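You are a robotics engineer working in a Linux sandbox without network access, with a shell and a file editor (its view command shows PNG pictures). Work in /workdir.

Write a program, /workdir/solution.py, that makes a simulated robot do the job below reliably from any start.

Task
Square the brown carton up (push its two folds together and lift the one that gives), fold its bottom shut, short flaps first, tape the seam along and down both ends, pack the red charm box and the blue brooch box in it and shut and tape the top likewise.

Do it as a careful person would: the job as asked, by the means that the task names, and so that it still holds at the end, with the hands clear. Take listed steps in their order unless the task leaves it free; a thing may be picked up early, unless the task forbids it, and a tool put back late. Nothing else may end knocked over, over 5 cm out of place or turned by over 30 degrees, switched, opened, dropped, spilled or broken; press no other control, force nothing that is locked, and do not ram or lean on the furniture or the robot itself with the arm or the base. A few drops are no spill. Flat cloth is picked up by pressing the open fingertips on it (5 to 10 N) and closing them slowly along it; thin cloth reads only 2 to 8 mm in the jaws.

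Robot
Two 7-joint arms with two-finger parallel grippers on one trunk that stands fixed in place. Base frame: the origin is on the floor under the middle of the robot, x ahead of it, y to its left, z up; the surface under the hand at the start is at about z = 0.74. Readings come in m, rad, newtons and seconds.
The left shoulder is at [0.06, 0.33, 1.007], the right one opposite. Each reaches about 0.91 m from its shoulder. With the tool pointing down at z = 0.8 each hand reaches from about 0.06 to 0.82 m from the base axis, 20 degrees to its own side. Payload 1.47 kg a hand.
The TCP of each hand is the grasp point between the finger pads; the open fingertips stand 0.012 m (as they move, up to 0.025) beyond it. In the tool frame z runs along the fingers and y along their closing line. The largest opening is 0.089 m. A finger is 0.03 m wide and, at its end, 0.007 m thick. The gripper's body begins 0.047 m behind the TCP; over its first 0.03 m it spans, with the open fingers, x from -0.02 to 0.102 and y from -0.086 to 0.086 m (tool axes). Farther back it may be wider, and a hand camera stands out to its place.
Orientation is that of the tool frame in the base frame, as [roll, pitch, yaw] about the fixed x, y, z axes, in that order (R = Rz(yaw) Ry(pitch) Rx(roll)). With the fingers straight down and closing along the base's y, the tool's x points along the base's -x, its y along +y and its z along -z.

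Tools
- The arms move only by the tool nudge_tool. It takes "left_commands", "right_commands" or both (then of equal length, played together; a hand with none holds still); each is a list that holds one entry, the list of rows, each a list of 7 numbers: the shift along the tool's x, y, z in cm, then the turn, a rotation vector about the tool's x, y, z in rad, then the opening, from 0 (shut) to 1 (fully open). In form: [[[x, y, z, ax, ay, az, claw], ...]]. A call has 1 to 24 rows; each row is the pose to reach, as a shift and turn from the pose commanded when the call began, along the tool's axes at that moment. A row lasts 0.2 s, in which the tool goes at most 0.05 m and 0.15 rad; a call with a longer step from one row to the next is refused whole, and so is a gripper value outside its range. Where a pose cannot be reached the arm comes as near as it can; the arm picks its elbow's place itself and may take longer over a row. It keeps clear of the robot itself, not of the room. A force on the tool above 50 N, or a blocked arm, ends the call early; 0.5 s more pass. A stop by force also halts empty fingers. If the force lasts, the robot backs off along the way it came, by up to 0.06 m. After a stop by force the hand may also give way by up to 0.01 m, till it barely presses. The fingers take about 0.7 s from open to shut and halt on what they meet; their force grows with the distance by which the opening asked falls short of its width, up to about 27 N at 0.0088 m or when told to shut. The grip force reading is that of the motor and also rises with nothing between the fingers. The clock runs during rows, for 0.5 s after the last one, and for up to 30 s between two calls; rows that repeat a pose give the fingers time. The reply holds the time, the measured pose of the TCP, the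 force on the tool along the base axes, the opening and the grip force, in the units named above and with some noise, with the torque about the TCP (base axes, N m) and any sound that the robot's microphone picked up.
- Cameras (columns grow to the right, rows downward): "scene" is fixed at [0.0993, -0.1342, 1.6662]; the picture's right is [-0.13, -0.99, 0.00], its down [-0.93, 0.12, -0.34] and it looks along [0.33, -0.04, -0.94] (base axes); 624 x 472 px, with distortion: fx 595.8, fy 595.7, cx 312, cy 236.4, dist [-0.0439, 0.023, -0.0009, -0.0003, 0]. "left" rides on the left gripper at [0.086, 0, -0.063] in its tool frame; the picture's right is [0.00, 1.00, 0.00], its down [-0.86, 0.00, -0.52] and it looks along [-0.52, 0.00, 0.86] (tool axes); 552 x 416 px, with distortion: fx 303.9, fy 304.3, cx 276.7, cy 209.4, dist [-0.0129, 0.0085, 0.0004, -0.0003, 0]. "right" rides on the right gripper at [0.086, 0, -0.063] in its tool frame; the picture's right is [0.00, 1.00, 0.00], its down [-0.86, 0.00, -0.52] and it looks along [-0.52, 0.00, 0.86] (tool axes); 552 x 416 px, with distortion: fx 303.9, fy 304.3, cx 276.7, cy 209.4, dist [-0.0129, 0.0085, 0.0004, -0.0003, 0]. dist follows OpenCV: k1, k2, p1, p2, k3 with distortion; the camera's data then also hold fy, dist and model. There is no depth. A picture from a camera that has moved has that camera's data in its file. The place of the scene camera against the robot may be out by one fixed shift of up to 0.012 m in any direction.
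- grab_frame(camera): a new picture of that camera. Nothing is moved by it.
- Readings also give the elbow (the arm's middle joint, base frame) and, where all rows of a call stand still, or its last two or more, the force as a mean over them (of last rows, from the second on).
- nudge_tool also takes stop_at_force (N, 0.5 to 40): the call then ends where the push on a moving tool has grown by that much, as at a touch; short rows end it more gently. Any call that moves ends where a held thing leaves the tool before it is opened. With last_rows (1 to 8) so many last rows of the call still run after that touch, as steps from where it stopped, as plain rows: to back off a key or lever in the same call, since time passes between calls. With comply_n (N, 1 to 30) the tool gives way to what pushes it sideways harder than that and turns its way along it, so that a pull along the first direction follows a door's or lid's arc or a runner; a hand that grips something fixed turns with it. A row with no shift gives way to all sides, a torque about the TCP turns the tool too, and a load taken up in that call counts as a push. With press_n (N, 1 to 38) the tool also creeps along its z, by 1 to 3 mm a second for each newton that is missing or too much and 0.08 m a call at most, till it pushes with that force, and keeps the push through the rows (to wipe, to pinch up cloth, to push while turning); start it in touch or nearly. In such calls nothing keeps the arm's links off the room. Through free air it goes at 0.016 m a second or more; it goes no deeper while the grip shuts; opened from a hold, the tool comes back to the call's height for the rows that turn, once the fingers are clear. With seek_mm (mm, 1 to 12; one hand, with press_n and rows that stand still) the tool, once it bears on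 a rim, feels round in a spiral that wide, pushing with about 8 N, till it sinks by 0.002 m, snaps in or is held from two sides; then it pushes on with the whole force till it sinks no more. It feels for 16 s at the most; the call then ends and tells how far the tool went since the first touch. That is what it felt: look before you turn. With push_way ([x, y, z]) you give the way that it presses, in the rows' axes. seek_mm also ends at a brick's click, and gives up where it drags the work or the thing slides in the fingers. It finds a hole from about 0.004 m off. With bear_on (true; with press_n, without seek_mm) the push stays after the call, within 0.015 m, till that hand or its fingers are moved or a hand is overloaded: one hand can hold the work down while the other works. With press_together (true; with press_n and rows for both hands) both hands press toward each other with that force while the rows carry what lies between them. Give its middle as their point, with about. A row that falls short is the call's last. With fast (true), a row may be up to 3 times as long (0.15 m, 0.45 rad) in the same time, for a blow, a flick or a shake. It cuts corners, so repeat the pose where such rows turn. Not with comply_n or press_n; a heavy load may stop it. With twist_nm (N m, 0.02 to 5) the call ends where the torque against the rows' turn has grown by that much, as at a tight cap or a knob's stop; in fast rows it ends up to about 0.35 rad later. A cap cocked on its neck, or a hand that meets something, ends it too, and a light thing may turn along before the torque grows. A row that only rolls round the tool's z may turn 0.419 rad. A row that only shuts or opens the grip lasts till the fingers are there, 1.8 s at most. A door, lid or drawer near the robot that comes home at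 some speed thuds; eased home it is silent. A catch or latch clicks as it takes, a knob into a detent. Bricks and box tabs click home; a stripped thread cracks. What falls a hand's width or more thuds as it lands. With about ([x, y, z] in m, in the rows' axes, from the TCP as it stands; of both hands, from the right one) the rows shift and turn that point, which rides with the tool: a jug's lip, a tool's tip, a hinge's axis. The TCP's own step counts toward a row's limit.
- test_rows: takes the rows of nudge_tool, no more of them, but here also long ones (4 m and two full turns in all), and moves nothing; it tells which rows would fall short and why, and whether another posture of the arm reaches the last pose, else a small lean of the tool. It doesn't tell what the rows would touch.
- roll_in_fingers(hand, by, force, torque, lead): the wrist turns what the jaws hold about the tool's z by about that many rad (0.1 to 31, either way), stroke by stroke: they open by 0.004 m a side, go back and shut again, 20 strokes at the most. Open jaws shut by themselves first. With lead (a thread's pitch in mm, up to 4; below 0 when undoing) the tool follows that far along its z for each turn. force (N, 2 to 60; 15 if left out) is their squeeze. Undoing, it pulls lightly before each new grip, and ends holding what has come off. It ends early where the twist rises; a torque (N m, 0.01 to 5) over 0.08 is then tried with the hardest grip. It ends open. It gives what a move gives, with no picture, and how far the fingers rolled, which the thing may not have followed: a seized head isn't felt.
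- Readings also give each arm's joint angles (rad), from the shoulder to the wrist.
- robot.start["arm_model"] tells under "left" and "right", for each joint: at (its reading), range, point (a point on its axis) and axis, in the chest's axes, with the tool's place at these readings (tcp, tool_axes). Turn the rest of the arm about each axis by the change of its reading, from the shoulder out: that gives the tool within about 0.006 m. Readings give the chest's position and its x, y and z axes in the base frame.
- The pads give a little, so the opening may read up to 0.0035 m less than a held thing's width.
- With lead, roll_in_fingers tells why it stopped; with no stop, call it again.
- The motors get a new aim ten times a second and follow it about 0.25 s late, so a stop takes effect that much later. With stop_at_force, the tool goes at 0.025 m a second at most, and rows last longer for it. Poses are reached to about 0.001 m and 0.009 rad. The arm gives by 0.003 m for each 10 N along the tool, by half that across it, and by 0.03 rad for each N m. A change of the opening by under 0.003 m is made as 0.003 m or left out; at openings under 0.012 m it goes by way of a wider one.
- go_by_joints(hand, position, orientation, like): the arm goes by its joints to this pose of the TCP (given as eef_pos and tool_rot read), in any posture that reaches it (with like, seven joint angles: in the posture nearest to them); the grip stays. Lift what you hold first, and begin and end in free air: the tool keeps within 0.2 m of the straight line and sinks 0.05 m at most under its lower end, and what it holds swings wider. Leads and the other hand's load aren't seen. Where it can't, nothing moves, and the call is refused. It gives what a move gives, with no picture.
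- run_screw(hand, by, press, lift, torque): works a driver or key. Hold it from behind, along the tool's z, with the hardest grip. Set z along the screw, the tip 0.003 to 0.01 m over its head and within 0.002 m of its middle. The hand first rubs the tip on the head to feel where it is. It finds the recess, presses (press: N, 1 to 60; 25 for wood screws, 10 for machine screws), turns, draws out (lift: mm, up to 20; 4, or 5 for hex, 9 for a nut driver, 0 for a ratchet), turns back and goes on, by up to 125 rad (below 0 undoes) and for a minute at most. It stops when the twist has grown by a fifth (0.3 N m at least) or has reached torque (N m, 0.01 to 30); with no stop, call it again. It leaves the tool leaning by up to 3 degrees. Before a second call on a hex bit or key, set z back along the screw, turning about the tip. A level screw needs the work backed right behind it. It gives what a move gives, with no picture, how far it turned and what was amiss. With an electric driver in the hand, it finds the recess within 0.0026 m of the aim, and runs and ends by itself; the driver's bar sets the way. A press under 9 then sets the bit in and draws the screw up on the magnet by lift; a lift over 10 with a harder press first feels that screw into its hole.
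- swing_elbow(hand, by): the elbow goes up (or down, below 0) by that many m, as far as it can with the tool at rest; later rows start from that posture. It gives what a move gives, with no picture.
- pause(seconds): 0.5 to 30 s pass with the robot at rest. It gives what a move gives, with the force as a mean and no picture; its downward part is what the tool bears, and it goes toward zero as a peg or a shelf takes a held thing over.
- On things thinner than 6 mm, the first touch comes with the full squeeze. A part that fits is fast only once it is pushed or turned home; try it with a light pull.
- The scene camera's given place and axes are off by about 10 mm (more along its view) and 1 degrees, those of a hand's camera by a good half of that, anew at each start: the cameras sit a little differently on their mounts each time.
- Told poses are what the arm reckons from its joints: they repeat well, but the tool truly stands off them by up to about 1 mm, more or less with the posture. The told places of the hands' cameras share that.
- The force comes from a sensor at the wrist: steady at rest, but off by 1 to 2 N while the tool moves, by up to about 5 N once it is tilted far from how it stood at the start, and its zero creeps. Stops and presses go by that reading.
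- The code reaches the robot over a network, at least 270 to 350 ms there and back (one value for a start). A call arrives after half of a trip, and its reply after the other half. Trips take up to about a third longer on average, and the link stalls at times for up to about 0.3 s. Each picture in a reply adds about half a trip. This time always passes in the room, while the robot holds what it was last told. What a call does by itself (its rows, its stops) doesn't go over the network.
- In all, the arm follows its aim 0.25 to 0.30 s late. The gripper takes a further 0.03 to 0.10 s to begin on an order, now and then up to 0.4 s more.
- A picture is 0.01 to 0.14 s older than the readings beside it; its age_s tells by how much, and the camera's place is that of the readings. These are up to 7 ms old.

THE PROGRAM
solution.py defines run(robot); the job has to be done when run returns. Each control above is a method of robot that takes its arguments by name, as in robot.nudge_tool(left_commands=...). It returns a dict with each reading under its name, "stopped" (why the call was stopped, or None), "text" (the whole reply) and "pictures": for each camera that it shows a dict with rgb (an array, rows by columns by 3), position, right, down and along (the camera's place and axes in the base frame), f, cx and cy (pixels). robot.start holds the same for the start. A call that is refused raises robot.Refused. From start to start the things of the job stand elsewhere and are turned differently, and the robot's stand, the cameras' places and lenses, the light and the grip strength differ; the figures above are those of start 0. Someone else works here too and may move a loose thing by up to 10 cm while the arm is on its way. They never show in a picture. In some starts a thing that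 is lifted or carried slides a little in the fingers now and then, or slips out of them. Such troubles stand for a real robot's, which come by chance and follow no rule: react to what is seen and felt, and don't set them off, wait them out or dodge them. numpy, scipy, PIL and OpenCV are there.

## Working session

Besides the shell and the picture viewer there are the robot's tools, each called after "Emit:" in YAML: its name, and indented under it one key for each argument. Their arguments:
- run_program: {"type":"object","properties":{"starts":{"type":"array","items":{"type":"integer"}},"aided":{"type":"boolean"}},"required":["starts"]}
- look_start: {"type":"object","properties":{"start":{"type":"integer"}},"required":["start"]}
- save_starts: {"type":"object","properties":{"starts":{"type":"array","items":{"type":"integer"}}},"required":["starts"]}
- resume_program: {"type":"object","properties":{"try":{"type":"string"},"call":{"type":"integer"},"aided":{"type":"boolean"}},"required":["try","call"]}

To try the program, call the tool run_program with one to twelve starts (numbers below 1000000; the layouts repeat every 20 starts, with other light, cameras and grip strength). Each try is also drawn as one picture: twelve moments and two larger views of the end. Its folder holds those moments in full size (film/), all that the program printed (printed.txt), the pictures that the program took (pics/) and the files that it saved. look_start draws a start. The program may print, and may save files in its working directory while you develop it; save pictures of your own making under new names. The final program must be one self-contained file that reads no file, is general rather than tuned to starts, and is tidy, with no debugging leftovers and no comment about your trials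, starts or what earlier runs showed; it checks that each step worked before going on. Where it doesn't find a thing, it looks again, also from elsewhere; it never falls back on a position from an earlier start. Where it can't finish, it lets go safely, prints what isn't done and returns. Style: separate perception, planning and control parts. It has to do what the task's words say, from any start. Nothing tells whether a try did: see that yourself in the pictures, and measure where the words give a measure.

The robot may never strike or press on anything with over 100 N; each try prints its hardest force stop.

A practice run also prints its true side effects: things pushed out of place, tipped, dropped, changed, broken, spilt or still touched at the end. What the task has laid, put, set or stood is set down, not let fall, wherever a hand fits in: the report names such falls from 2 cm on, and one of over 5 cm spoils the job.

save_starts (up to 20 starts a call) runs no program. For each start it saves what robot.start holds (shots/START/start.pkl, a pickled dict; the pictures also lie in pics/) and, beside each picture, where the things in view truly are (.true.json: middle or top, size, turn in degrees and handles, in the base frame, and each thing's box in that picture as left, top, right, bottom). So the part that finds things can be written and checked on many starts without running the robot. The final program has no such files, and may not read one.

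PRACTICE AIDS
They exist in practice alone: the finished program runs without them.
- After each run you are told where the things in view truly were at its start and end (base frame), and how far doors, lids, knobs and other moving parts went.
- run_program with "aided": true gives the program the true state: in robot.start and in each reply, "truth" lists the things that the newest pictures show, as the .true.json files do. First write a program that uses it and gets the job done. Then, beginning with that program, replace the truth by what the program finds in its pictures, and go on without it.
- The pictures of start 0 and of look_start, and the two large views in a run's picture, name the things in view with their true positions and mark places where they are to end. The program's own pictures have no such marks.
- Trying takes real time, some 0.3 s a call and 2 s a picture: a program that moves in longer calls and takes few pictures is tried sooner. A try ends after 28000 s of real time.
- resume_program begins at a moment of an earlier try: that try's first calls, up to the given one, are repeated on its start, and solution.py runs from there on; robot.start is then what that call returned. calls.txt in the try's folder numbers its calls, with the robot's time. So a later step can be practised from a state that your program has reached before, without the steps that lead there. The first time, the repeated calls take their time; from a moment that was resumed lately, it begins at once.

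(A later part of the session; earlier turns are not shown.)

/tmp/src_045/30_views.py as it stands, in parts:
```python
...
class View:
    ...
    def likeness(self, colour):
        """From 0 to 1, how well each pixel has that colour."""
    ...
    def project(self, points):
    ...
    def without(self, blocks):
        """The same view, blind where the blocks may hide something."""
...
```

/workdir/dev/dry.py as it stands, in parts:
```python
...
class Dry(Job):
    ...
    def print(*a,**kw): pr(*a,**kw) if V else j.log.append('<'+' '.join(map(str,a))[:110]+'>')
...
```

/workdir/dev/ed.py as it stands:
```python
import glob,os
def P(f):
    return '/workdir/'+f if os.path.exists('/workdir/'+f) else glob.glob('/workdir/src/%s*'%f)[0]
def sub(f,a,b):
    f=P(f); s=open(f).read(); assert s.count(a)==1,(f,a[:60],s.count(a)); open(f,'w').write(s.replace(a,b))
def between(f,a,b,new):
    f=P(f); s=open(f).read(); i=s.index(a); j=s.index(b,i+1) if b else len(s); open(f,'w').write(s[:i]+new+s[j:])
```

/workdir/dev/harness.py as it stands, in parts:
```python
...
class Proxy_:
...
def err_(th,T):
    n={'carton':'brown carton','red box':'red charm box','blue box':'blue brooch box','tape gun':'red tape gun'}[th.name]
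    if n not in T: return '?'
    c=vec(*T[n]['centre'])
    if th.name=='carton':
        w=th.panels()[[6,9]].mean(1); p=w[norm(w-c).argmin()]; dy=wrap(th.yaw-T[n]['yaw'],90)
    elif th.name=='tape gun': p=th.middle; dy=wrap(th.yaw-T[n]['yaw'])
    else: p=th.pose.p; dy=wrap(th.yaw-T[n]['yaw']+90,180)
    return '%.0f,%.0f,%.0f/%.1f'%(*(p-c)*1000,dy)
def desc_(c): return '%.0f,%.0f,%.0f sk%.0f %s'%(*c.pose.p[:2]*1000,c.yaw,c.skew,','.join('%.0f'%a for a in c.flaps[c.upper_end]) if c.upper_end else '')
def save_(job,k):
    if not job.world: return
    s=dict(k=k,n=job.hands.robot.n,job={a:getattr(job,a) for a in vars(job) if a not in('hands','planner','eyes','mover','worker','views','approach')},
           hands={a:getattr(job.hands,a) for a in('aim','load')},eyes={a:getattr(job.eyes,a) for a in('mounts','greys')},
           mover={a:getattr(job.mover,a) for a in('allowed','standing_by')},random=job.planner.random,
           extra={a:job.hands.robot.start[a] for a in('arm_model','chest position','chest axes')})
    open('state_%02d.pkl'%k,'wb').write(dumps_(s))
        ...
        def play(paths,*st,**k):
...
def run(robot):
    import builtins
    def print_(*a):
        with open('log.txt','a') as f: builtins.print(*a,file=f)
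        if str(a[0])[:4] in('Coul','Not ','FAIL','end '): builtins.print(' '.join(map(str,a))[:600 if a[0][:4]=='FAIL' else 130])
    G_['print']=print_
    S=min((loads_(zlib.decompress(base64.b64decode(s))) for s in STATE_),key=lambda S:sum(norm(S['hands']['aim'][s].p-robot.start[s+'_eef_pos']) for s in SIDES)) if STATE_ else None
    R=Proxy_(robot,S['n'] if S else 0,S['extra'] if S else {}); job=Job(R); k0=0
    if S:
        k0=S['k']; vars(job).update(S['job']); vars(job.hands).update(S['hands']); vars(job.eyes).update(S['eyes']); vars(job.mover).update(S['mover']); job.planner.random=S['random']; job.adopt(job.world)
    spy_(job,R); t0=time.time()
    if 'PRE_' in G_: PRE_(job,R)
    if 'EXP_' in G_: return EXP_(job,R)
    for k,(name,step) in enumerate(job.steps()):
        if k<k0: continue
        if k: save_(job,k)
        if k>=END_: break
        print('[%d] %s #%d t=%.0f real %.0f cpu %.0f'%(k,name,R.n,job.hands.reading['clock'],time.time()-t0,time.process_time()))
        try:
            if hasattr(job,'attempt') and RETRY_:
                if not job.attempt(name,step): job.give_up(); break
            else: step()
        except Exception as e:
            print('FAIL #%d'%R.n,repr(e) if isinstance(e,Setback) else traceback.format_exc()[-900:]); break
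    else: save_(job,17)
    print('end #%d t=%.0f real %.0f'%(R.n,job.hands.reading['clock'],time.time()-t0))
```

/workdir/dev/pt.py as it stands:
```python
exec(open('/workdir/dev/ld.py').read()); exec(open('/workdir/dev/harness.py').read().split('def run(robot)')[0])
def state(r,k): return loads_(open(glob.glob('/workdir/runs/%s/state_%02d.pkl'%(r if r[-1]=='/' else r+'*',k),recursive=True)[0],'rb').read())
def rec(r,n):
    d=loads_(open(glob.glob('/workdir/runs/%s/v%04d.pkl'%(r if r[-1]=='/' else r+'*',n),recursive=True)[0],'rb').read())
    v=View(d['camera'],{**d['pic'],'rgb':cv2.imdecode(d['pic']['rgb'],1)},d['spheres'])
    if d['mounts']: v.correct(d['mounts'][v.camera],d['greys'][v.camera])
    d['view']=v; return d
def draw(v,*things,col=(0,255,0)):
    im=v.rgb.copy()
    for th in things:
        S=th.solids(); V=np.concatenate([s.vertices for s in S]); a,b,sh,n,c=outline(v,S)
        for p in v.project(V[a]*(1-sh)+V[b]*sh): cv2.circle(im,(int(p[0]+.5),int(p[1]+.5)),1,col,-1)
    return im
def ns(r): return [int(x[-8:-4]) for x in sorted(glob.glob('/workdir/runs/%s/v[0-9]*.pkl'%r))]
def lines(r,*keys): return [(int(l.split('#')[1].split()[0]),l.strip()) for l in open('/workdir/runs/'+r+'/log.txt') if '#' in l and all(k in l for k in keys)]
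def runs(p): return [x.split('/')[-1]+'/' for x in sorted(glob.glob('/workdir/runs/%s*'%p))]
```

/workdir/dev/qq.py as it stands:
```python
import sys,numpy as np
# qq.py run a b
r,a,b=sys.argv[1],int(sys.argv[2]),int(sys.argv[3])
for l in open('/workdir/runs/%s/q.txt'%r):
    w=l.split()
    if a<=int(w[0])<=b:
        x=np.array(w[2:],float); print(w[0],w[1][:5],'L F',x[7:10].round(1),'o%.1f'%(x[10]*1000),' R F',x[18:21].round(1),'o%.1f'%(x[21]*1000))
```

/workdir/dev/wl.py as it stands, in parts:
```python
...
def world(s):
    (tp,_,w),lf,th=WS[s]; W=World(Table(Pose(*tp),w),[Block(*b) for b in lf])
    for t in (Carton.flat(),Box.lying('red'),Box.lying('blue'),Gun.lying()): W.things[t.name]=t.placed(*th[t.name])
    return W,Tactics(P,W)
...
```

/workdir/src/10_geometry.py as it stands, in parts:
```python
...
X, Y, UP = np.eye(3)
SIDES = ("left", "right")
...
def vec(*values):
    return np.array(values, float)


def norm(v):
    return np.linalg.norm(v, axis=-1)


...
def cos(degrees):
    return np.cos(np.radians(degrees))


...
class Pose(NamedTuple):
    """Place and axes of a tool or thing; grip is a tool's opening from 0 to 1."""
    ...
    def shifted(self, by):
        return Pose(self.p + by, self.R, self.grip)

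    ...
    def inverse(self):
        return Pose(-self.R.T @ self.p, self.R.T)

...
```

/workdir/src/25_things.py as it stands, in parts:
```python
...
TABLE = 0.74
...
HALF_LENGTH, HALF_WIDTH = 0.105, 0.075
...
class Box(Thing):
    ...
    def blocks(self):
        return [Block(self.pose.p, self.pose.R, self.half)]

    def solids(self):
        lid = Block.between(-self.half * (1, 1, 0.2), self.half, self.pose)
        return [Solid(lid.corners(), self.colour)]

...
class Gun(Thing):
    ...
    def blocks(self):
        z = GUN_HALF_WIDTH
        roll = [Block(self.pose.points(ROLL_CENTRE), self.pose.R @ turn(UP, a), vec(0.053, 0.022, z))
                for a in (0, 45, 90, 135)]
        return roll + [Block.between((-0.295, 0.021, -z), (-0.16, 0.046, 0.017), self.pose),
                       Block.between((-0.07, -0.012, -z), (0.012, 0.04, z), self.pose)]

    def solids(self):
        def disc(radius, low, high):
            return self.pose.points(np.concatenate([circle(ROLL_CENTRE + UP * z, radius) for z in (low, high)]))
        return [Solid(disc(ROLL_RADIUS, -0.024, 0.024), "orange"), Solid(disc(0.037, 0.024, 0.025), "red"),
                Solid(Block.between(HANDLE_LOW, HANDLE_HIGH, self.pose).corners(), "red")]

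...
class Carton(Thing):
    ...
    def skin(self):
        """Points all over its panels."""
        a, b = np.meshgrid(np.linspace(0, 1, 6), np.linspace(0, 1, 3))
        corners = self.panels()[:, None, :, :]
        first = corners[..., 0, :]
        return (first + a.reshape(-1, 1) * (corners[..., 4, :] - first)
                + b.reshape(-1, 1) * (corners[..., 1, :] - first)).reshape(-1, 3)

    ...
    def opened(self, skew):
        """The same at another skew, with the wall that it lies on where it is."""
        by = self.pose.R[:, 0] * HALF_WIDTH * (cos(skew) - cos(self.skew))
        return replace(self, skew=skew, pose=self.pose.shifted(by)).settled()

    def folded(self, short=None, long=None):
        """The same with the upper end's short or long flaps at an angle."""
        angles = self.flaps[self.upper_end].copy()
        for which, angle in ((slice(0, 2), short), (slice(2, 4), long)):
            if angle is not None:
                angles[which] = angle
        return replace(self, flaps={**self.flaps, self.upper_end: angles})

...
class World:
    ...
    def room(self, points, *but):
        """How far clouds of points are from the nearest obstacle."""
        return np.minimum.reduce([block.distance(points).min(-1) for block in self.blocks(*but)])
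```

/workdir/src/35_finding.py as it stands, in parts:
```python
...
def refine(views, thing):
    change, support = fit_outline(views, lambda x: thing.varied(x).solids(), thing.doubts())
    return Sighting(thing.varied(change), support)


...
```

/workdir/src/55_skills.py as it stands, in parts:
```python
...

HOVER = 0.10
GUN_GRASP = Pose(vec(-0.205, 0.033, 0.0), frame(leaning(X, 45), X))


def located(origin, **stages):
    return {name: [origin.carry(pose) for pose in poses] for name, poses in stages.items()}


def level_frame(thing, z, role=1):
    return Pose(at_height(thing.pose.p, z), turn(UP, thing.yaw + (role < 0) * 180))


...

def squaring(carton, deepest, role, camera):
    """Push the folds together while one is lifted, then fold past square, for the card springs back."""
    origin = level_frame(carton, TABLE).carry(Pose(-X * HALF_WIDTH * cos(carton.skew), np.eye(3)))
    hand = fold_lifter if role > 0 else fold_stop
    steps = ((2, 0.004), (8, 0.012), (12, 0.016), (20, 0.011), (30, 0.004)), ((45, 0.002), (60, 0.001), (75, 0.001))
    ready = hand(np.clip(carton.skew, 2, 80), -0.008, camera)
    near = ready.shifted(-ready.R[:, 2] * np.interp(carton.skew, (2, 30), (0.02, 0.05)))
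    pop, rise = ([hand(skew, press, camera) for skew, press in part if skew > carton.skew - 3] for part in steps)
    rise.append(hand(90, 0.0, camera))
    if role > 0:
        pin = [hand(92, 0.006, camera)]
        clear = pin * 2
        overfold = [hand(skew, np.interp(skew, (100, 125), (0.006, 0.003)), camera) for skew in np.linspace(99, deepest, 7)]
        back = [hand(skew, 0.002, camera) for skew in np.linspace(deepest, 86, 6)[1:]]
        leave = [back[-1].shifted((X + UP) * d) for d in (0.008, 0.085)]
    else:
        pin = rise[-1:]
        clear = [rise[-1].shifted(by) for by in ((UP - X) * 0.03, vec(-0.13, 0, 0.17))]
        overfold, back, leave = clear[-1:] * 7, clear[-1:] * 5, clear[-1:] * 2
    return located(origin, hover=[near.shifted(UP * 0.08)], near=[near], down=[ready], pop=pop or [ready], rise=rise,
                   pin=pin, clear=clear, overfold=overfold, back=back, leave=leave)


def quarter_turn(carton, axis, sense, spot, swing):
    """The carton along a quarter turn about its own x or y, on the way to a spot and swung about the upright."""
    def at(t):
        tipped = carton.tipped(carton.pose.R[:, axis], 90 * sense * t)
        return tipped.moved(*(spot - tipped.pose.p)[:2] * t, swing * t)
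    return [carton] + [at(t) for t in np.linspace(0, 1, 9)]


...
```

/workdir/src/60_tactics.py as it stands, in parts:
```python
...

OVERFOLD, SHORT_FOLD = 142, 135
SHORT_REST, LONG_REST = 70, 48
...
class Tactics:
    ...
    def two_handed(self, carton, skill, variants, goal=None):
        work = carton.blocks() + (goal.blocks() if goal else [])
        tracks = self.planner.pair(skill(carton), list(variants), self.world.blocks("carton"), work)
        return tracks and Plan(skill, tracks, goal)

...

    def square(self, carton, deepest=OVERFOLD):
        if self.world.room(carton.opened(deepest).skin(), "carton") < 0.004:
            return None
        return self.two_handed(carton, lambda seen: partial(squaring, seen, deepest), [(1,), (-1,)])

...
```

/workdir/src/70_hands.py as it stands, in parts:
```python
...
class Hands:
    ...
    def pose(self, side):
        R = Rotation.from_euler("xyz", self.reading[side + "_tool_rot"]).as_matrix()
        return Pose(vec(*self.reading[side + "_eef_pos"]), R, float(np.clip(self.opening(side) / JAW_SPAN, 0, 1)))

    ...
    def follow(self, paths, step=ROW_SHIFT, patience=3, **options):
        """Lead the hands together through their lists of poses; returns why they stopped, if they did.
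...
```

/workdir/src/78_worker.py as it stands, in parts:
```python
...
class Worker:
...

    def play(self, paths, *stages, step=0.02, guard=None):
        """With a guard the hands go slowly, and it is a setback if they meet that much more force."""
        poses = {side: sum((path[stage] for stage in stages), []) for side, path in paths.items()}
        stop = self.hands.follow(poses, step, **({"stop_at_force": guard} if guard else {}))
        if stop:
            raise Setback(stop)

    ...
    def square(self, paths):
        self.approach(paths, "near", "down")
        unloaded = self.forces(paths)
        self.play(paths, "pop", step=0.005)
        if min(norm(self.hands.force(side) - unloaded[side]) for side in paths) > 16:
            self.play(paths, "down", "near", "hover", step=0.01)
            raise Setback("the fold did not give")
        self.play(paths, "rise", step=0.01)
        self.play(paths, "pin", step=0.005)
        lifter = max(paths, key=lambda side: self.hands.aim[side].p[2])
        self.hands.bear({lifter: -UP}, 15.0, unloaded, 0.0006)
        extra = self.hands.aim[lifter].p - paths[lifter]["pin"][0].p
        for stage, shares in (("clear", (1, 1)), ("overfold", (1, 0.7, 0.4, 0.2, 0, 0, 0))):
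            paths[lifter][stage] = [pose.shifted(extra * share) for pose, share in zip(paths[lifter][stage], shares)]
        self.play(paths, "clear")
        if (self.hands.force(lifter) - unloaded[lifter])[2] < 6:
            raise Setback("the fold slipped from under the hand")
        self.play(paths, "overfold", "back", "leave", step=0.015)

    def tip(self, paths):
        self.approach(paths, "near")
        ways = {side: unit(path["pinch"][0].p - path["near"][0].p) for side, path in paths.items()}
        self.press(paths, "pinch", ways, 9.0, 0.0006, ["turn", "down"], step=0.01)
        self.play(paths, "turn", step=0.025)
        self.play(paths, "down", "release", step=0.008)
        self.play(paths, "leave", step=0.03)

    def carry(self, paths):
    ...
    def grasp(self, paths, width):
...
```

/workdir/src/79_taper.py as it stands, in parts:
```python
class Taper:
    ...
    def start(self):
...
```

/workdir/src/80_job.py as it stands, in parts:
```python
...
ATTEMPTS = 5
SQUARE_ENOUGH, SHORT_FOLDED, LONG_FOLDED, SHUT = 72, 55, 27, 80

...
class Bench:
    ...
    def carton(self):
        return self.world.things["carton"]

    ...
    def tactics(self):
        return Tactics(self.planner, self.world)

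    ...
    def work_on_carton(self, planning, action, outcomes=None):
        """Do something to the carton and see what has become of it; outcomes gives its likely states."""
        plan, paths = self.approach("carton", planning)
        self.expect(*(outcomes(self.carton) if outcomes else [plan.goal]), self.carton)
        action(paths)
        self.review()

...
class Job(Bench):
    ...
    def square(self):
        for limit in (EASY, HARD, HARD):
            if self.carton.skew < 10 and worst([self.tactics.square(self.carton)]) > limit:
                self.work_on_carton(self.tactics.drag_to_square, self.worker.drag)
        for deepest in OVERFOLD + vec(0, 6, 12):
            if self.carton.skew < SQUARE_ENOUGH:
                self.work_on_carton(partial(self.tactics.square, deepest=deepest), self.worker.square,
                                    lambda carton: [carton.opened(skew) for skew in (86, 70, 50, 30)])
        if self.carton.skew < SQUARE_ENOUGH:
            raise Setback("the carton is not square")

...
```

```bash
cd /workdir && python3 - <<'E'
import sys; sys.path.insert(0,'dev')
from ed import *
between('55','def squaring(','def quarter_turn','''def squaring(carton, role, camera):
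    """Push the folds together while one is lifted, then fold past square, for the card springs back."""
    origin = level_frame(carton, TABLE).carry(Pose(-X * HALF_WIDTH * cos(carton.skew), np.eye(3)))
    hand = partial(fold_lifter if role > 0 else fold_stop, camera=camera)
    steps = ((2, 0.004), (8, 0.012), (12, 0.016), (20, 0.011), (30, 0.004)), ((45, 0.002), (60, 0.001), (75, 0.001))
    ready = hand(np.clip(carton.skew, 2, 80), -0.008)
    near = ready.shifted(-ready.R[:, 2] * np.interp(carton.skew, (2, 30), (0.02, 0.05)))
    pop, rise = ([hand(skew, press) for skew, press in part if skew > carton.skew - 3] for part in steps)
    if role > 0:
        rise.append(hand(90, -0.013))
        pin, clear = [hand(92, 0.0035)] * 3, [hand(92, 0.0035)] * 2
        overfold = [hand(skew, 0.0035) for skew in np.linspace(99, OVERFOLD, 7)]
        back = [hand(skew, 0.0) for skew in np.linspace(OVERFOLD, 86, 6)[1:]]
        leave = [back[-1].shifted((X + UP) * d) for d in (0.008, 0.085)]
    else:
        rise.append(hand(90, 0.0))
        pin, clear = rise[-1:] * 3, [rise[-1].shifted(by) for by in ((UP - X) * 0.03, vec(-0.13, 0, 0.17))]
        overfold, back, leave = clear[-1:] * 7, clear[-1:] * 5, clear[-1:] * 2
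    return located(origin, hover=[near.shifted(UP * 0.08)], near=[near], down=[ready], pop=pop or [ready], rise=rise,
                   overfold=pin + clear + overfold, back=back, leave=leave)


''')
sub('55','HOVER = 0.10\n','HOVER = 0.10\nOVERFOLD = 136\n')
sub('60','OVERFOLD, SHORT_FOLD = 142, 135','SHORT_FOLD = 135')
sub('60','''    def square(self, carton, deepest=OVERFOLD):
        if self.world.room(carton.opened(deepest).skin(), "carton") < 0.004:
            return None
        return self.two_handed(carton, lambda seen: partial(squaring, seen, deepest), [(1,), (-1,)])''','''    def square(self, carton):
        if self.world.room(carton.opened(OVERFOLD).skin(), "carton") < 0.008:
            return None
        return self.two_handed(carton, lambda seen: partial(squaring, seen), [(1,), (-1,)])''')
between('78','        self.play(paths, "pin", step=0.005)','    def tip(','''        self.play(paths, "overfold", step=0.025, patience=0)
        self.play(paths, "back", "leave", step=0.015)

''')
sub('78','''    def play(self, paths, *stages, step=0.02, guard=None):''','''    def play(self, paths, *stages, step=0.02, guard=None, patience=3):''')
sub('78','stop = self.hands.follow(poses, step, **','stop = self.hands.follow(poses, step, patience, **')
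sub('80','''        for deepest in OVERFOLD + vec(0, 6, 12):
            if self.carton.skew < SQUARE_ENOUGH:
                self.work_on_carton(partial(self.tactics.square, deepest=deepest), self.worker.square,
                                    lambda carton: [carton.opened(skew) for skew in (86, 70, 50, 30)])
''','''        if self.carton.skew < SQUARE_ENOUGH:
            self.work_on_carton(self.tactics.square, self.worker.square,
                                lambda carton: [carton.opened(skew) for skew in (84, 70, 50, 30)])
''')
sub('80','SQUARE_ENOUGH, SHORT_FOLDED, LONG_FOLDED, SHUT = 72,','SQUARE_ENOUGH, SHORT_FOLDED, LONG_FOLDED, SHUT = 70,')
sub('dev/harness.py',"key=lambda S:sum(norm(S['hands']['aim'][s].p-robot.start[s+'_eef_pos']) for s in SIDES))","key=lambda S:abs(S.get('clock',0)-robot.start['clock']))")
sub('dev/harness.py',"s=dict(k=k,n=job.hands.robot.n,","s=dict(k=k,clock=job.hands.reading['clock'],n=job.hands.robot.n,")
E
grep -h "see .* sk[5-8][0-9]  " runs/05[12]*/log.txt | awk '{print $4}' | sort | uniq -c | tr '\n' ' '; echo
sed -n '/^\[10\]/,/^\[11\]/p' runs/052_start23/log.txt | cut -c1-130 | head -8; sed -n '/^\[10\]/,/^\[11\]/p' runs/052_start18/log.txt | cut -c1-130 | head -12; sed -n '/^\[11\]/,/^\[12\]/p' runs/051_start10/log.txt | cut -c1-130 | head -7; grep -h " tape -\?[01] " runs/052*/log.txt | awk '{print $3,$4}' | sort | uniq -c | tr '\n' ' '; grep -c "see .*box\|see tape" runs/052*/log.txt | tr '\n' ' '
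```

```text
      2 sk73       6 sk74       5 sk75       4 sk76       2 sk77       4 sk78       3 sk80       4 sk81       1 sk82       1 sk83       1 sk86      11 sk87       9 sk88       4 sk89 
[10] pack the red box #374 t=736 real 1035 cpu 75
   #379 at red box cost 0.43 {'l': (1,)} err -2,0,0/0.0 
Could not pack the red box yet: the grip did not take hold
   #390 see 468,-180,73 sk88 1,4,0,4 s0.80 err 0,1,2/-0.5 | sk88 B90,90,90,90 @394,-162
   #390 see red box s1.00 err 0,1,0/-0.1
   #398 at red box cost 1.21 {'r': (-1,)} err 1,1,0/0.3 
   #409 at carton cost 0.49 {'r': (1, -1)} err 0,1,2/-0.7 
   #410 held red box s0.94 d [-0.  0. -1.] [ 0.  -0.5 -0. ] err -1,-0,-1/0.1
[10] pack the red box #381 t=750 real 1046 cpu 51
   #387 at red box cost 0.36 {'l': (-1,)} err -0,-0,0/-0.4 
   #390 nudge_tool stopped in row 7 (left hand): the held thing left the tool; the comman
Could not pack the red box yet: stopped in row 7 (left hand): the held thing left the tool; the commanded pose is now the measured
   #399 see 472,-94,84 sk87 2,7,3,1 s0.94 err 1,-0,2/0.5 | sk87 B90,90,90,90 @395,-88
   #399 see red box s0.97 err 0,-1,0/0.1
   #405 at red box cost 0.37 {'l': (-1,)} err -0,-1,0/0.0 
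   #420 see 472,-94,84 sk87 2,9,3,2 s0.95 err 1,-0,2/0.5 | sk87 B90,90,90,90 @395,-88
   #426 at carton cost 0.55 {'l': (1, -1)} err 1,-0,2/0.3 
   #427 held red box s0.96 d [-2.  0. -1.] [ 0.   0.7 -0. ] err -1,-1,-0/-0.4
   #430 nudge_tool stopped in row 11 (left hand): the force on the tool changed by as muc
   #438 see 472,-94,84 sk87 2,10,3,2 s0.93 err 1,-0,2/0.5 | sk87 B90,90,90,90 @395,-88
[11] pack the blue box #432 t=789 real 1002 cpu 52
   #436 at blue box cost 0.32 {'l': (-1,)} err 0,-1,0/0.1 
Could not pack the blue box yet: the grip did not take hold
   #446 see 509,-119,-119 sk87 2,5,3,1 s0.94 err 0,2,2/0.1 | sk87 B90,90,90,90 @578,-155
   #446 see blue box s0.98 err -0,-1,0/-0.1
   #453 at blue box cost 0.27 {'l': (1,)} err 0,-0,0/-0.4 
   #463 at carton cost 0.49 {'l': (-1, -1)} err 0,3,2/0.2 
     21 -1 ???      23 -1 yyy      22 0 yyyyyyyyyy      21 1 ???      23 1 yyy runs/052_start11/log.txt:0 runs/052_start14/log.txt:2 runs/052_start15/log.txt:9 runs/052_start17/log.txt:2 runs/052_start18/log.txt:3 runs/052_start19/log.txt:1 runs/052_start20/log.txt:0 runs/052_start21/log.txt:2 runs/052_start23/log.txt:3 runs/052_start24/log.txt:0 runs/052_start32/log.txt:3 runs/052_start6/log.txt:7 
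```

```bash
cd /workdir && python3 dev/qq.py 052_start23 379 384; python3 dev/qq.py 052_start23 399 402; python3 dev/qq.py 052_start18 388 391; cat > /tmp/g.py <<'E'
import sys; sys.path.insert(0,'/workdir/dev')
from pt import *
for key in ('at red box','at blue box','at tape gun'):
  print(key,end=': ')
  for r in runs('052'):
    Q={int(l.split()[0]):np.array(l.split()[2:],float) for l in open('/workdir/runs/'+r+'q.txt')}
    for n,l in lines(r,key):
        i=10 if "{'l'" in l else 21
        print('%.1f/%.1f'%(Q[n+2][i]*1000,Q[n+3][i]*1000),end=' ')
  print()
E
python3 /tmp/g.py; grep -h "see .*box\|see tape" runs/052_start{14,17,18,19,21,23,32}/log.txt | cut -c1-70; grep -h "held tape" runs/052*/log.txt | awk '{$1="";$2="";$3="";$4="";print}' | cut -d'e' -f1 | tr '\n' '|'
```

```text
379 nudge L F [ 0.3  1.  -0.2] o88.8  R F [-0.3 -0.4 -0.8] o88.8
380 nudge L F [-0.6 -1.1  8. ] o89.9  R F [-0.2 -0.4 -0.8] o88.8
381 nudge L F [ 2.3 -0.7  7.5] o49.7  R F [-0.1 -0.3 -0.9] o88.8
382 nudge L F [0.2 1.7 1.1] o89.1  R F [-0.1 -0.3 -0.8] o88.8
383 nudge L F [ 0.4  0.7 -0.5] o88.8  R F [ 0.  -0.4 -0.8] o88.8
384 nudge L F [ 0.4  0.7 -0.5] o88.8  R F [-0.2 -0.4 -0.8] o88.8
399 nudge L F [ 0.5  0.6 -0.2] o88.8  R F [ 0.2 -0.3 -0.5] o88.8
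400 nudge L F [ 0.5  0.5 -0.2] o88.8  R F [-0.2 -0.4 -0.4] o51.3
401 nudge L F [ 0.5  0.5 -0.3] o88.8  R F [-0.2 -0.2 -1.3] o51.3
402 go_by L F [ 0.5  0.5 -0.3] o88.8  R F [-0.1 -0.3 -1.4] o51.3
388 nudge L F [ 0.2 -0.3 -0.4] o88.9  R F [-0.3 -0.1  0. ] o88.9
389 nudge L F [ 0.2 -0.2 -0.5] o51.1  R F [-0.2  0.  -0.2] o88.9
390 nudge L F [ 0.  -0.2 -0.2] o47.9  R F [-0.2  0.   0. ] o88.9
391 nudge L F [ 0.2 -0.3 -0.7] o47.9  R F [ 0.  -0.1 -0.1] o88.9
at red box: 51.6/51.6 51.2/51.2 51.5/51.5 51.1/47.9 51.5/51.5 51.5/51.5 51.2/51.2 51.6/51.6 49.7/89.1 51.3/51.3 51.1/51.1 51.6/51.2 52.1/51.7 52.1/51.7 
at blue box: 54.3/54.3 54.4/54.4 54.4/54.4 54.0/54.0 54.3/54.3 54.0/54.0 54.4/54.4 54.0/54.0 54.3/54.3 54.4/54.4 54.3/54.3 54.7/54.7 
at tape gun: 21.9/21.9 21.9/21.9 22.1/22.1 22.1/22.1 22.1/22.1 22.1/22.1 22.0/22.0 22.0/22.0 22.1/22.1 22.1/22.1 22.0/22.0 22.0/22.0 22.0/22.0 22.0/22.0 21.9/21.9 21.9/21.9 22.0/22.0 22.0/22.0 22.0/22.0 22.0/22.0 22.0/22.0 22.0/22.0 
   #279 see tape gun s0.72 err 1,4,0/0.7
   #599 see tape gun s0.73 err 1,4,0/0.6
   #130 see blue box s0.94 err -0,-0,0/0.5
   #643 see tape gun s0.89 err 1,1,0/0.8
   #307 see tape gun s0.87 err 1,2,0/0.9
   #399 see red box s0.97 err 0,-1,0/0.1
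   #629 see tape gun s0.87 err 1,2,0/0.9
   #309 see tape gun s0.89 err 1,-1,0/0.5
   #314 see tape gun s0.91 err 0,1,0/0.9
   #621 see tape gun s0.91 err 0,1,0/0.9
   #298 see tape gun s0.86 err -1,2,0/1.3
   #390 see red box s1.00 err 0,1,0/-0.1
   #626 see tape gun s0.88 err -1,2,0/0.5
   #118 see red box s1.00 err 1,-2,0/-0.2
   #315 see tape gun s0.90 err 1,4,0/0.5
   #630 see tape gun s0.88 err 0,4,0/0.5
    s0.64 d [ 2. 0. -9.] [-0. 1.6 -0. ] |    s0.58 d [ 2. 0. -8.] [ 0. 2. -0.] |    s0.62 d [ 3. -0. -9.] [-0. 1.6 0. ] |    s0.55 d [ 2. 0. -10.] [-0. 2.1 -0. ] |    s0.51 d [ 1. -0. -0.] [ 0. -0.8 0. ] |    s0.54 d [ 3. 0. -6.] [-0. 0.6 0. ] |    s0.53 d [ 2. 0. -2.] [-0. -0.3 0. ] |    s0.56 d [ 3. 0. -7.] [0. 1.3 0. ] |    s0.62 d [1. 0. 2.] [-0. -1.5 -0. ] |    s0.52 d [ 5. 0. -13.] [ 0. 3. -0.] |    s0.64 d [1. 0. 2.] [ 0. -1.6 -0. ] |    s0.61 d [ 1. -0. -4.] [ 0. 0.6 -0. ] |    s0.49 d [ 2. 0. -11.] [-0. 1.8 -0. ] |    s0.53 d [ 3. 0. -8.] [-0. 0.7 -0. ] |    s0.46 d [ 3. 0. -11.] [-0. 2.2 0. ] |    s0.48 d [ 4. 0. -8.] [ 0. 0.7 -0. ] |    s0.61 d [ 3. -0. -8.] [-0. 1.5 -0. ] |    s0.54 d [ 6. 0. -15.] [0. 2.6 0. ] |    s0.61 d [ 1. 0. -7.] [-0. 1.2 -0. ] |    s0.63 d [ 5. 0. -8.] [-0. 1.4 0. ] |    s0.55 d [ 5. 0. -6.] [-0. 0.6 0. ] |    s0.59 d [ 2. 0. -11.] [0. 1.9 0. ] |    s0.64 d [ 3. 0. -9.] [-0. 1.8 -0. ] |    s0.49 d [ 0. 0. -10.] [-0. 2.4 0. ] |    s0.64 d [ 2. 0. -9.] [-0. 1.3 0. ] |    s0.49 d [ 0. -0. 4.] [-0. -1.8 -0. ] |    s0.49 d [1. 0. 5.] [-0. -2.3 0. ] |    s0.49 d [1. 0. 6.] [ 0. -2.5 -0. ] |    s0.47 d [2. 0. 5.] [ 0. -2.6 -0. ] |    s0.60 d [ 3. 0. -5.] [ 0. 0.3 -0. ] |    s0.60 d [ 4. 0. -6.] [ 0. 0.5 -0. ] |    s0.57 d [ 3. -0. -4.] [-0. -0.1 0. ] |    s0.60 d [ 3. 0. -3.] [-0. 0.1 0. ] |    s0.56 d [ 2. 0. -11.] [0. 2. 0.] |    s0.54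 d [ 3. 0. -8.] [ 0. 1.2 -0. ] |    s0.56 d [ 2. 0. -11.] [-0. 2.2 0. ] |    s0.52 d [ 2. 0. -10.] [ 0. 1.7 -0. ] |    s0.60 d [ 4. -0. -11.] [-0. 1.3 -0. ] |    s0.50 d [ 4. 0. -11.] [ 0. 1.5 -0. ] |    s0.48 d [ 4. 0. -5.] [ 0. -0.5 0. ] |    s0.50 d [ 4. 0. -10.] [-0. 0.9 -0. ] |    s0.47 d [ 2. 0. -6.] [-0. 1.3 -0. ] |    s0.50 d [ 2. 0. -3.] [ 0. 0. -0.] |    s0.61 d [ 2. 0. -5.] [-0. 1.1 -0. ] |    s0.62 d [ 2. 0. -2.] [-0. 0.7 -0. ] |
```

```bash
cd /workdir && export OMP_NUM_THREADS=1 OPENBLAS_NUM_THREADS=1 && cat > /tmp/g.py <<'E'
import sys; sys.path.insert(0,'/workdir/dev')
from pt import *
for r,nm,a,b in (('052_start23/','red charm box',365,392),('051_start10/','blue brooch box',428,447)):
  for n in ns(r):
    if a<=n<=b:
        d=rec(r,n); t=d['T'].get(nm); print(n,d['camera'],t and (np.round(t['centre'],3),t['yaw']))
r='052_start19/'; D=[rec(r,n) for n in (600,601,602)]; V=[d['view'].without([b for s,h in d['held'].items() for b in replace(h.thing,pose=d['tools'][s].carry(h.grasp.inverse())).blocks()]) for d in D]
c=D[0]['world'].things['carton']; S=[refine(V,c.folded(90,a)) for a in (90,48)]; print([(s.support,desc_(s.thing)) for s in S])
def crop(v,im):
    p=v.project(c.pose.p).astype(int); im=np.pad(im,((100,100),(100,100),(0,0))); return cv2.resize(im[p[1]:p[1]+200,p[0]:p[0]+200],None,fx=1.6,fy=1.6)
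cv2.imwrite('/workdir/view/a.png',np.vstack([np.hstack([crop(v,draw(v,s.thing)) for v in V]) for s in S])[...,::-1])
E
python3 /tmp/g.py
```

```text
372 scene (array([0.623, 0.004, 0.755]), -94.0)
373 left (array([0.623, 0.004, 0.755]), -94.0)
374 right (array([0.623, 0.004, 0.755]), -94.0)
377 scene (array([0.623, 0.004, 0.755]), -94.0)
378 left (array([0.623, 0.004, 0.755]), -94.0)
388 scene (array([ 0.589, -0.024,  0.755]), -87.0)
389 left (array([ 0.589, -0.024,  0.755]), -87.0)
390 right (array([ 0.589, -0.024,  0.755]), -87.0)
430 scene (array([0.48 , 0.111, 0.757]), -8.0)
431 left (array([0.48 , 0.111, 0.757]), -8.0)
432 right (array([0.48 , 0.111, 0.757]), -8.0)
434 scene (array([0.48 , 0.111, 0.757]), -8.0)
435 left (array([0.48 , 0.111, 0.757]), -8.0)
444 scene (array([0.521, 0.151, 0.757]), -9.0)
445 left (array([0.521, 0.151, 0.757]), -9.0)
446 right (array([0.521, 0.151, 0.757]), -9.0)
[(0.8163265306122449, '410,-164,-137 sk87 90,90,90,89'), (0.8666666666666667, '410,-164,-137 sk87 90,90,48,48')]
```

View /workdir/view/a.png

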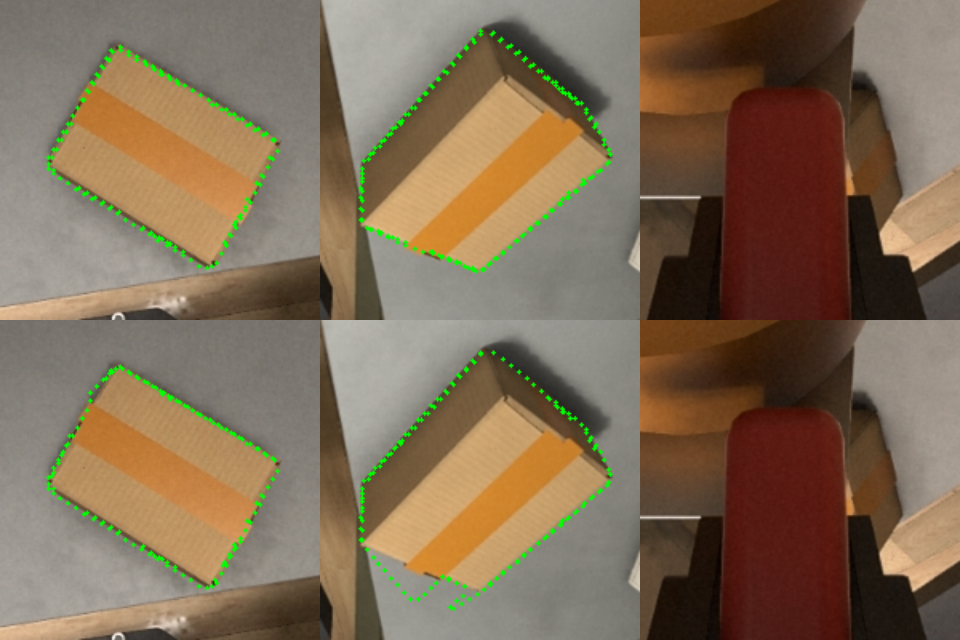

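```bash
cd /workdir && export OMP_NUM_THREADS=1 OPENBLAS_NUM_THREADS=1; cat > /tmp/g.py <<'E'
import sys; sys.path.insert(0,'/workdir/dev')
from pt import *
def bare_share(views, thing):
    bare=[]
    for view in views:
        covered = np.zeros(view.clear.shape, np.uint8)
        for solid in thing.solids():
            cv2.fillConvexPoly(covered, cv2.convexHull(np.int32(view.project(solid.vertices))), 1)
        bare.append(view.likeness("grey")[cv2.erode(covered, np.ones((5, 5))) * view.clear > 0])
    b=np.concatenate(bare); return b.sum()/(len(b)+1)
def views(r,n):
    D=[rec(r,k) for k in (n-2,n-1,n)]
    return D,[d['view'].without([b for s,h in d['held'].items() for b in replace(h.thing,pose=d['tools'][s].carry(h.grasp.inverse())).blocks()]) for d in D]
from collections import defaultdict
out=defaultdict(list)
for r in runs('052')+runs('051'):
    L=open('/workdir/runs/'+r+'log.txt').read()
    for k in (3,4,6,12,13,15):
        if '[%d]'%k not in L: continue
        seg=L.split('[%d]'%k)[1].split('\n[')[0]; l=[x for x in seg.split('\n') if ' see ' in x and ' sk' in x]
        if not l: continue
        l=l[0] if k in(6,15) else l[-1]; n=int(l.split('#')[1].split()[0])
        try: D,V=views(r,n)
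        except Exception: continue
        c=D[0]['world'].things['carton']
        if not c.upper_end: continue
        G={3:[c.folded(70,0),c.folded(35,0),c.folded(0,0)],4:[c.folded(90,48),c.folded(90,(48,0)),c.folded(90,(0,48)),c.folded(70,0)],6:[c.folded(90,90),c.folded(90,48)]}[k%9]
        S=[refine(V,g) for g in G]; out[k%9].append([[s.support,bare_share(V,s.thing)] for s in S])
for k,a in out.items():
    a=np.array(a); print(k,len(a),'true bare',np.percentile(a[:,0,1],(50,90,100)))
    for j in range(1,a.shape[1]): print('  rival',j,'dsupport',np.percentile(a[:,0,0]-a[:,j,0],(0,10,50)),'dbare',np.percentile(a[:,j,1]-a[:,0,1],(0,10,50)),'comb',np.percentile(a[:,0,0]-a[:,j,0]+4*(a[:,j,1]-a[:,0,1]),(0,10,50)))
E
python3 /tmp/g.py
```

```text
3 36 true bare [0.001 0.005 0.008]
  rival 1 dsupport [-0.018  0.011  0.059] dbare [-0.     0.     0.003] comb [-0.018  0.013  0.099]
  rival 2 dsupport [-0.009  0.043  0.1  ] dbare [0.    0.008 0.028] comb [0.036 0.14  0.261]
4 35 true bare [0.    0.003 0.005]
  rival 1 dsupport [0.022 0.078 0.129] dbare [0.    0.002 0.036] comb [0.058 0.127 0.23 ]
  rival 2 dsupport [0.065 0.089 0.122] dbare [0.004 0.006 0.035] comb [0.121 0.145 0.247]
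  rival 3 dsupport [0.123 0.166 0.241] dbare [0.014 0.023 0.061] comb [0.29  0.332 0.499]
6 35 true bare [0.    0.    0.001]
  rival 1 dsupport [-0.15   0.042  0.09 ] dbare [0.    0.009 0.015] comb [-0.15   0.085  0.147]
```

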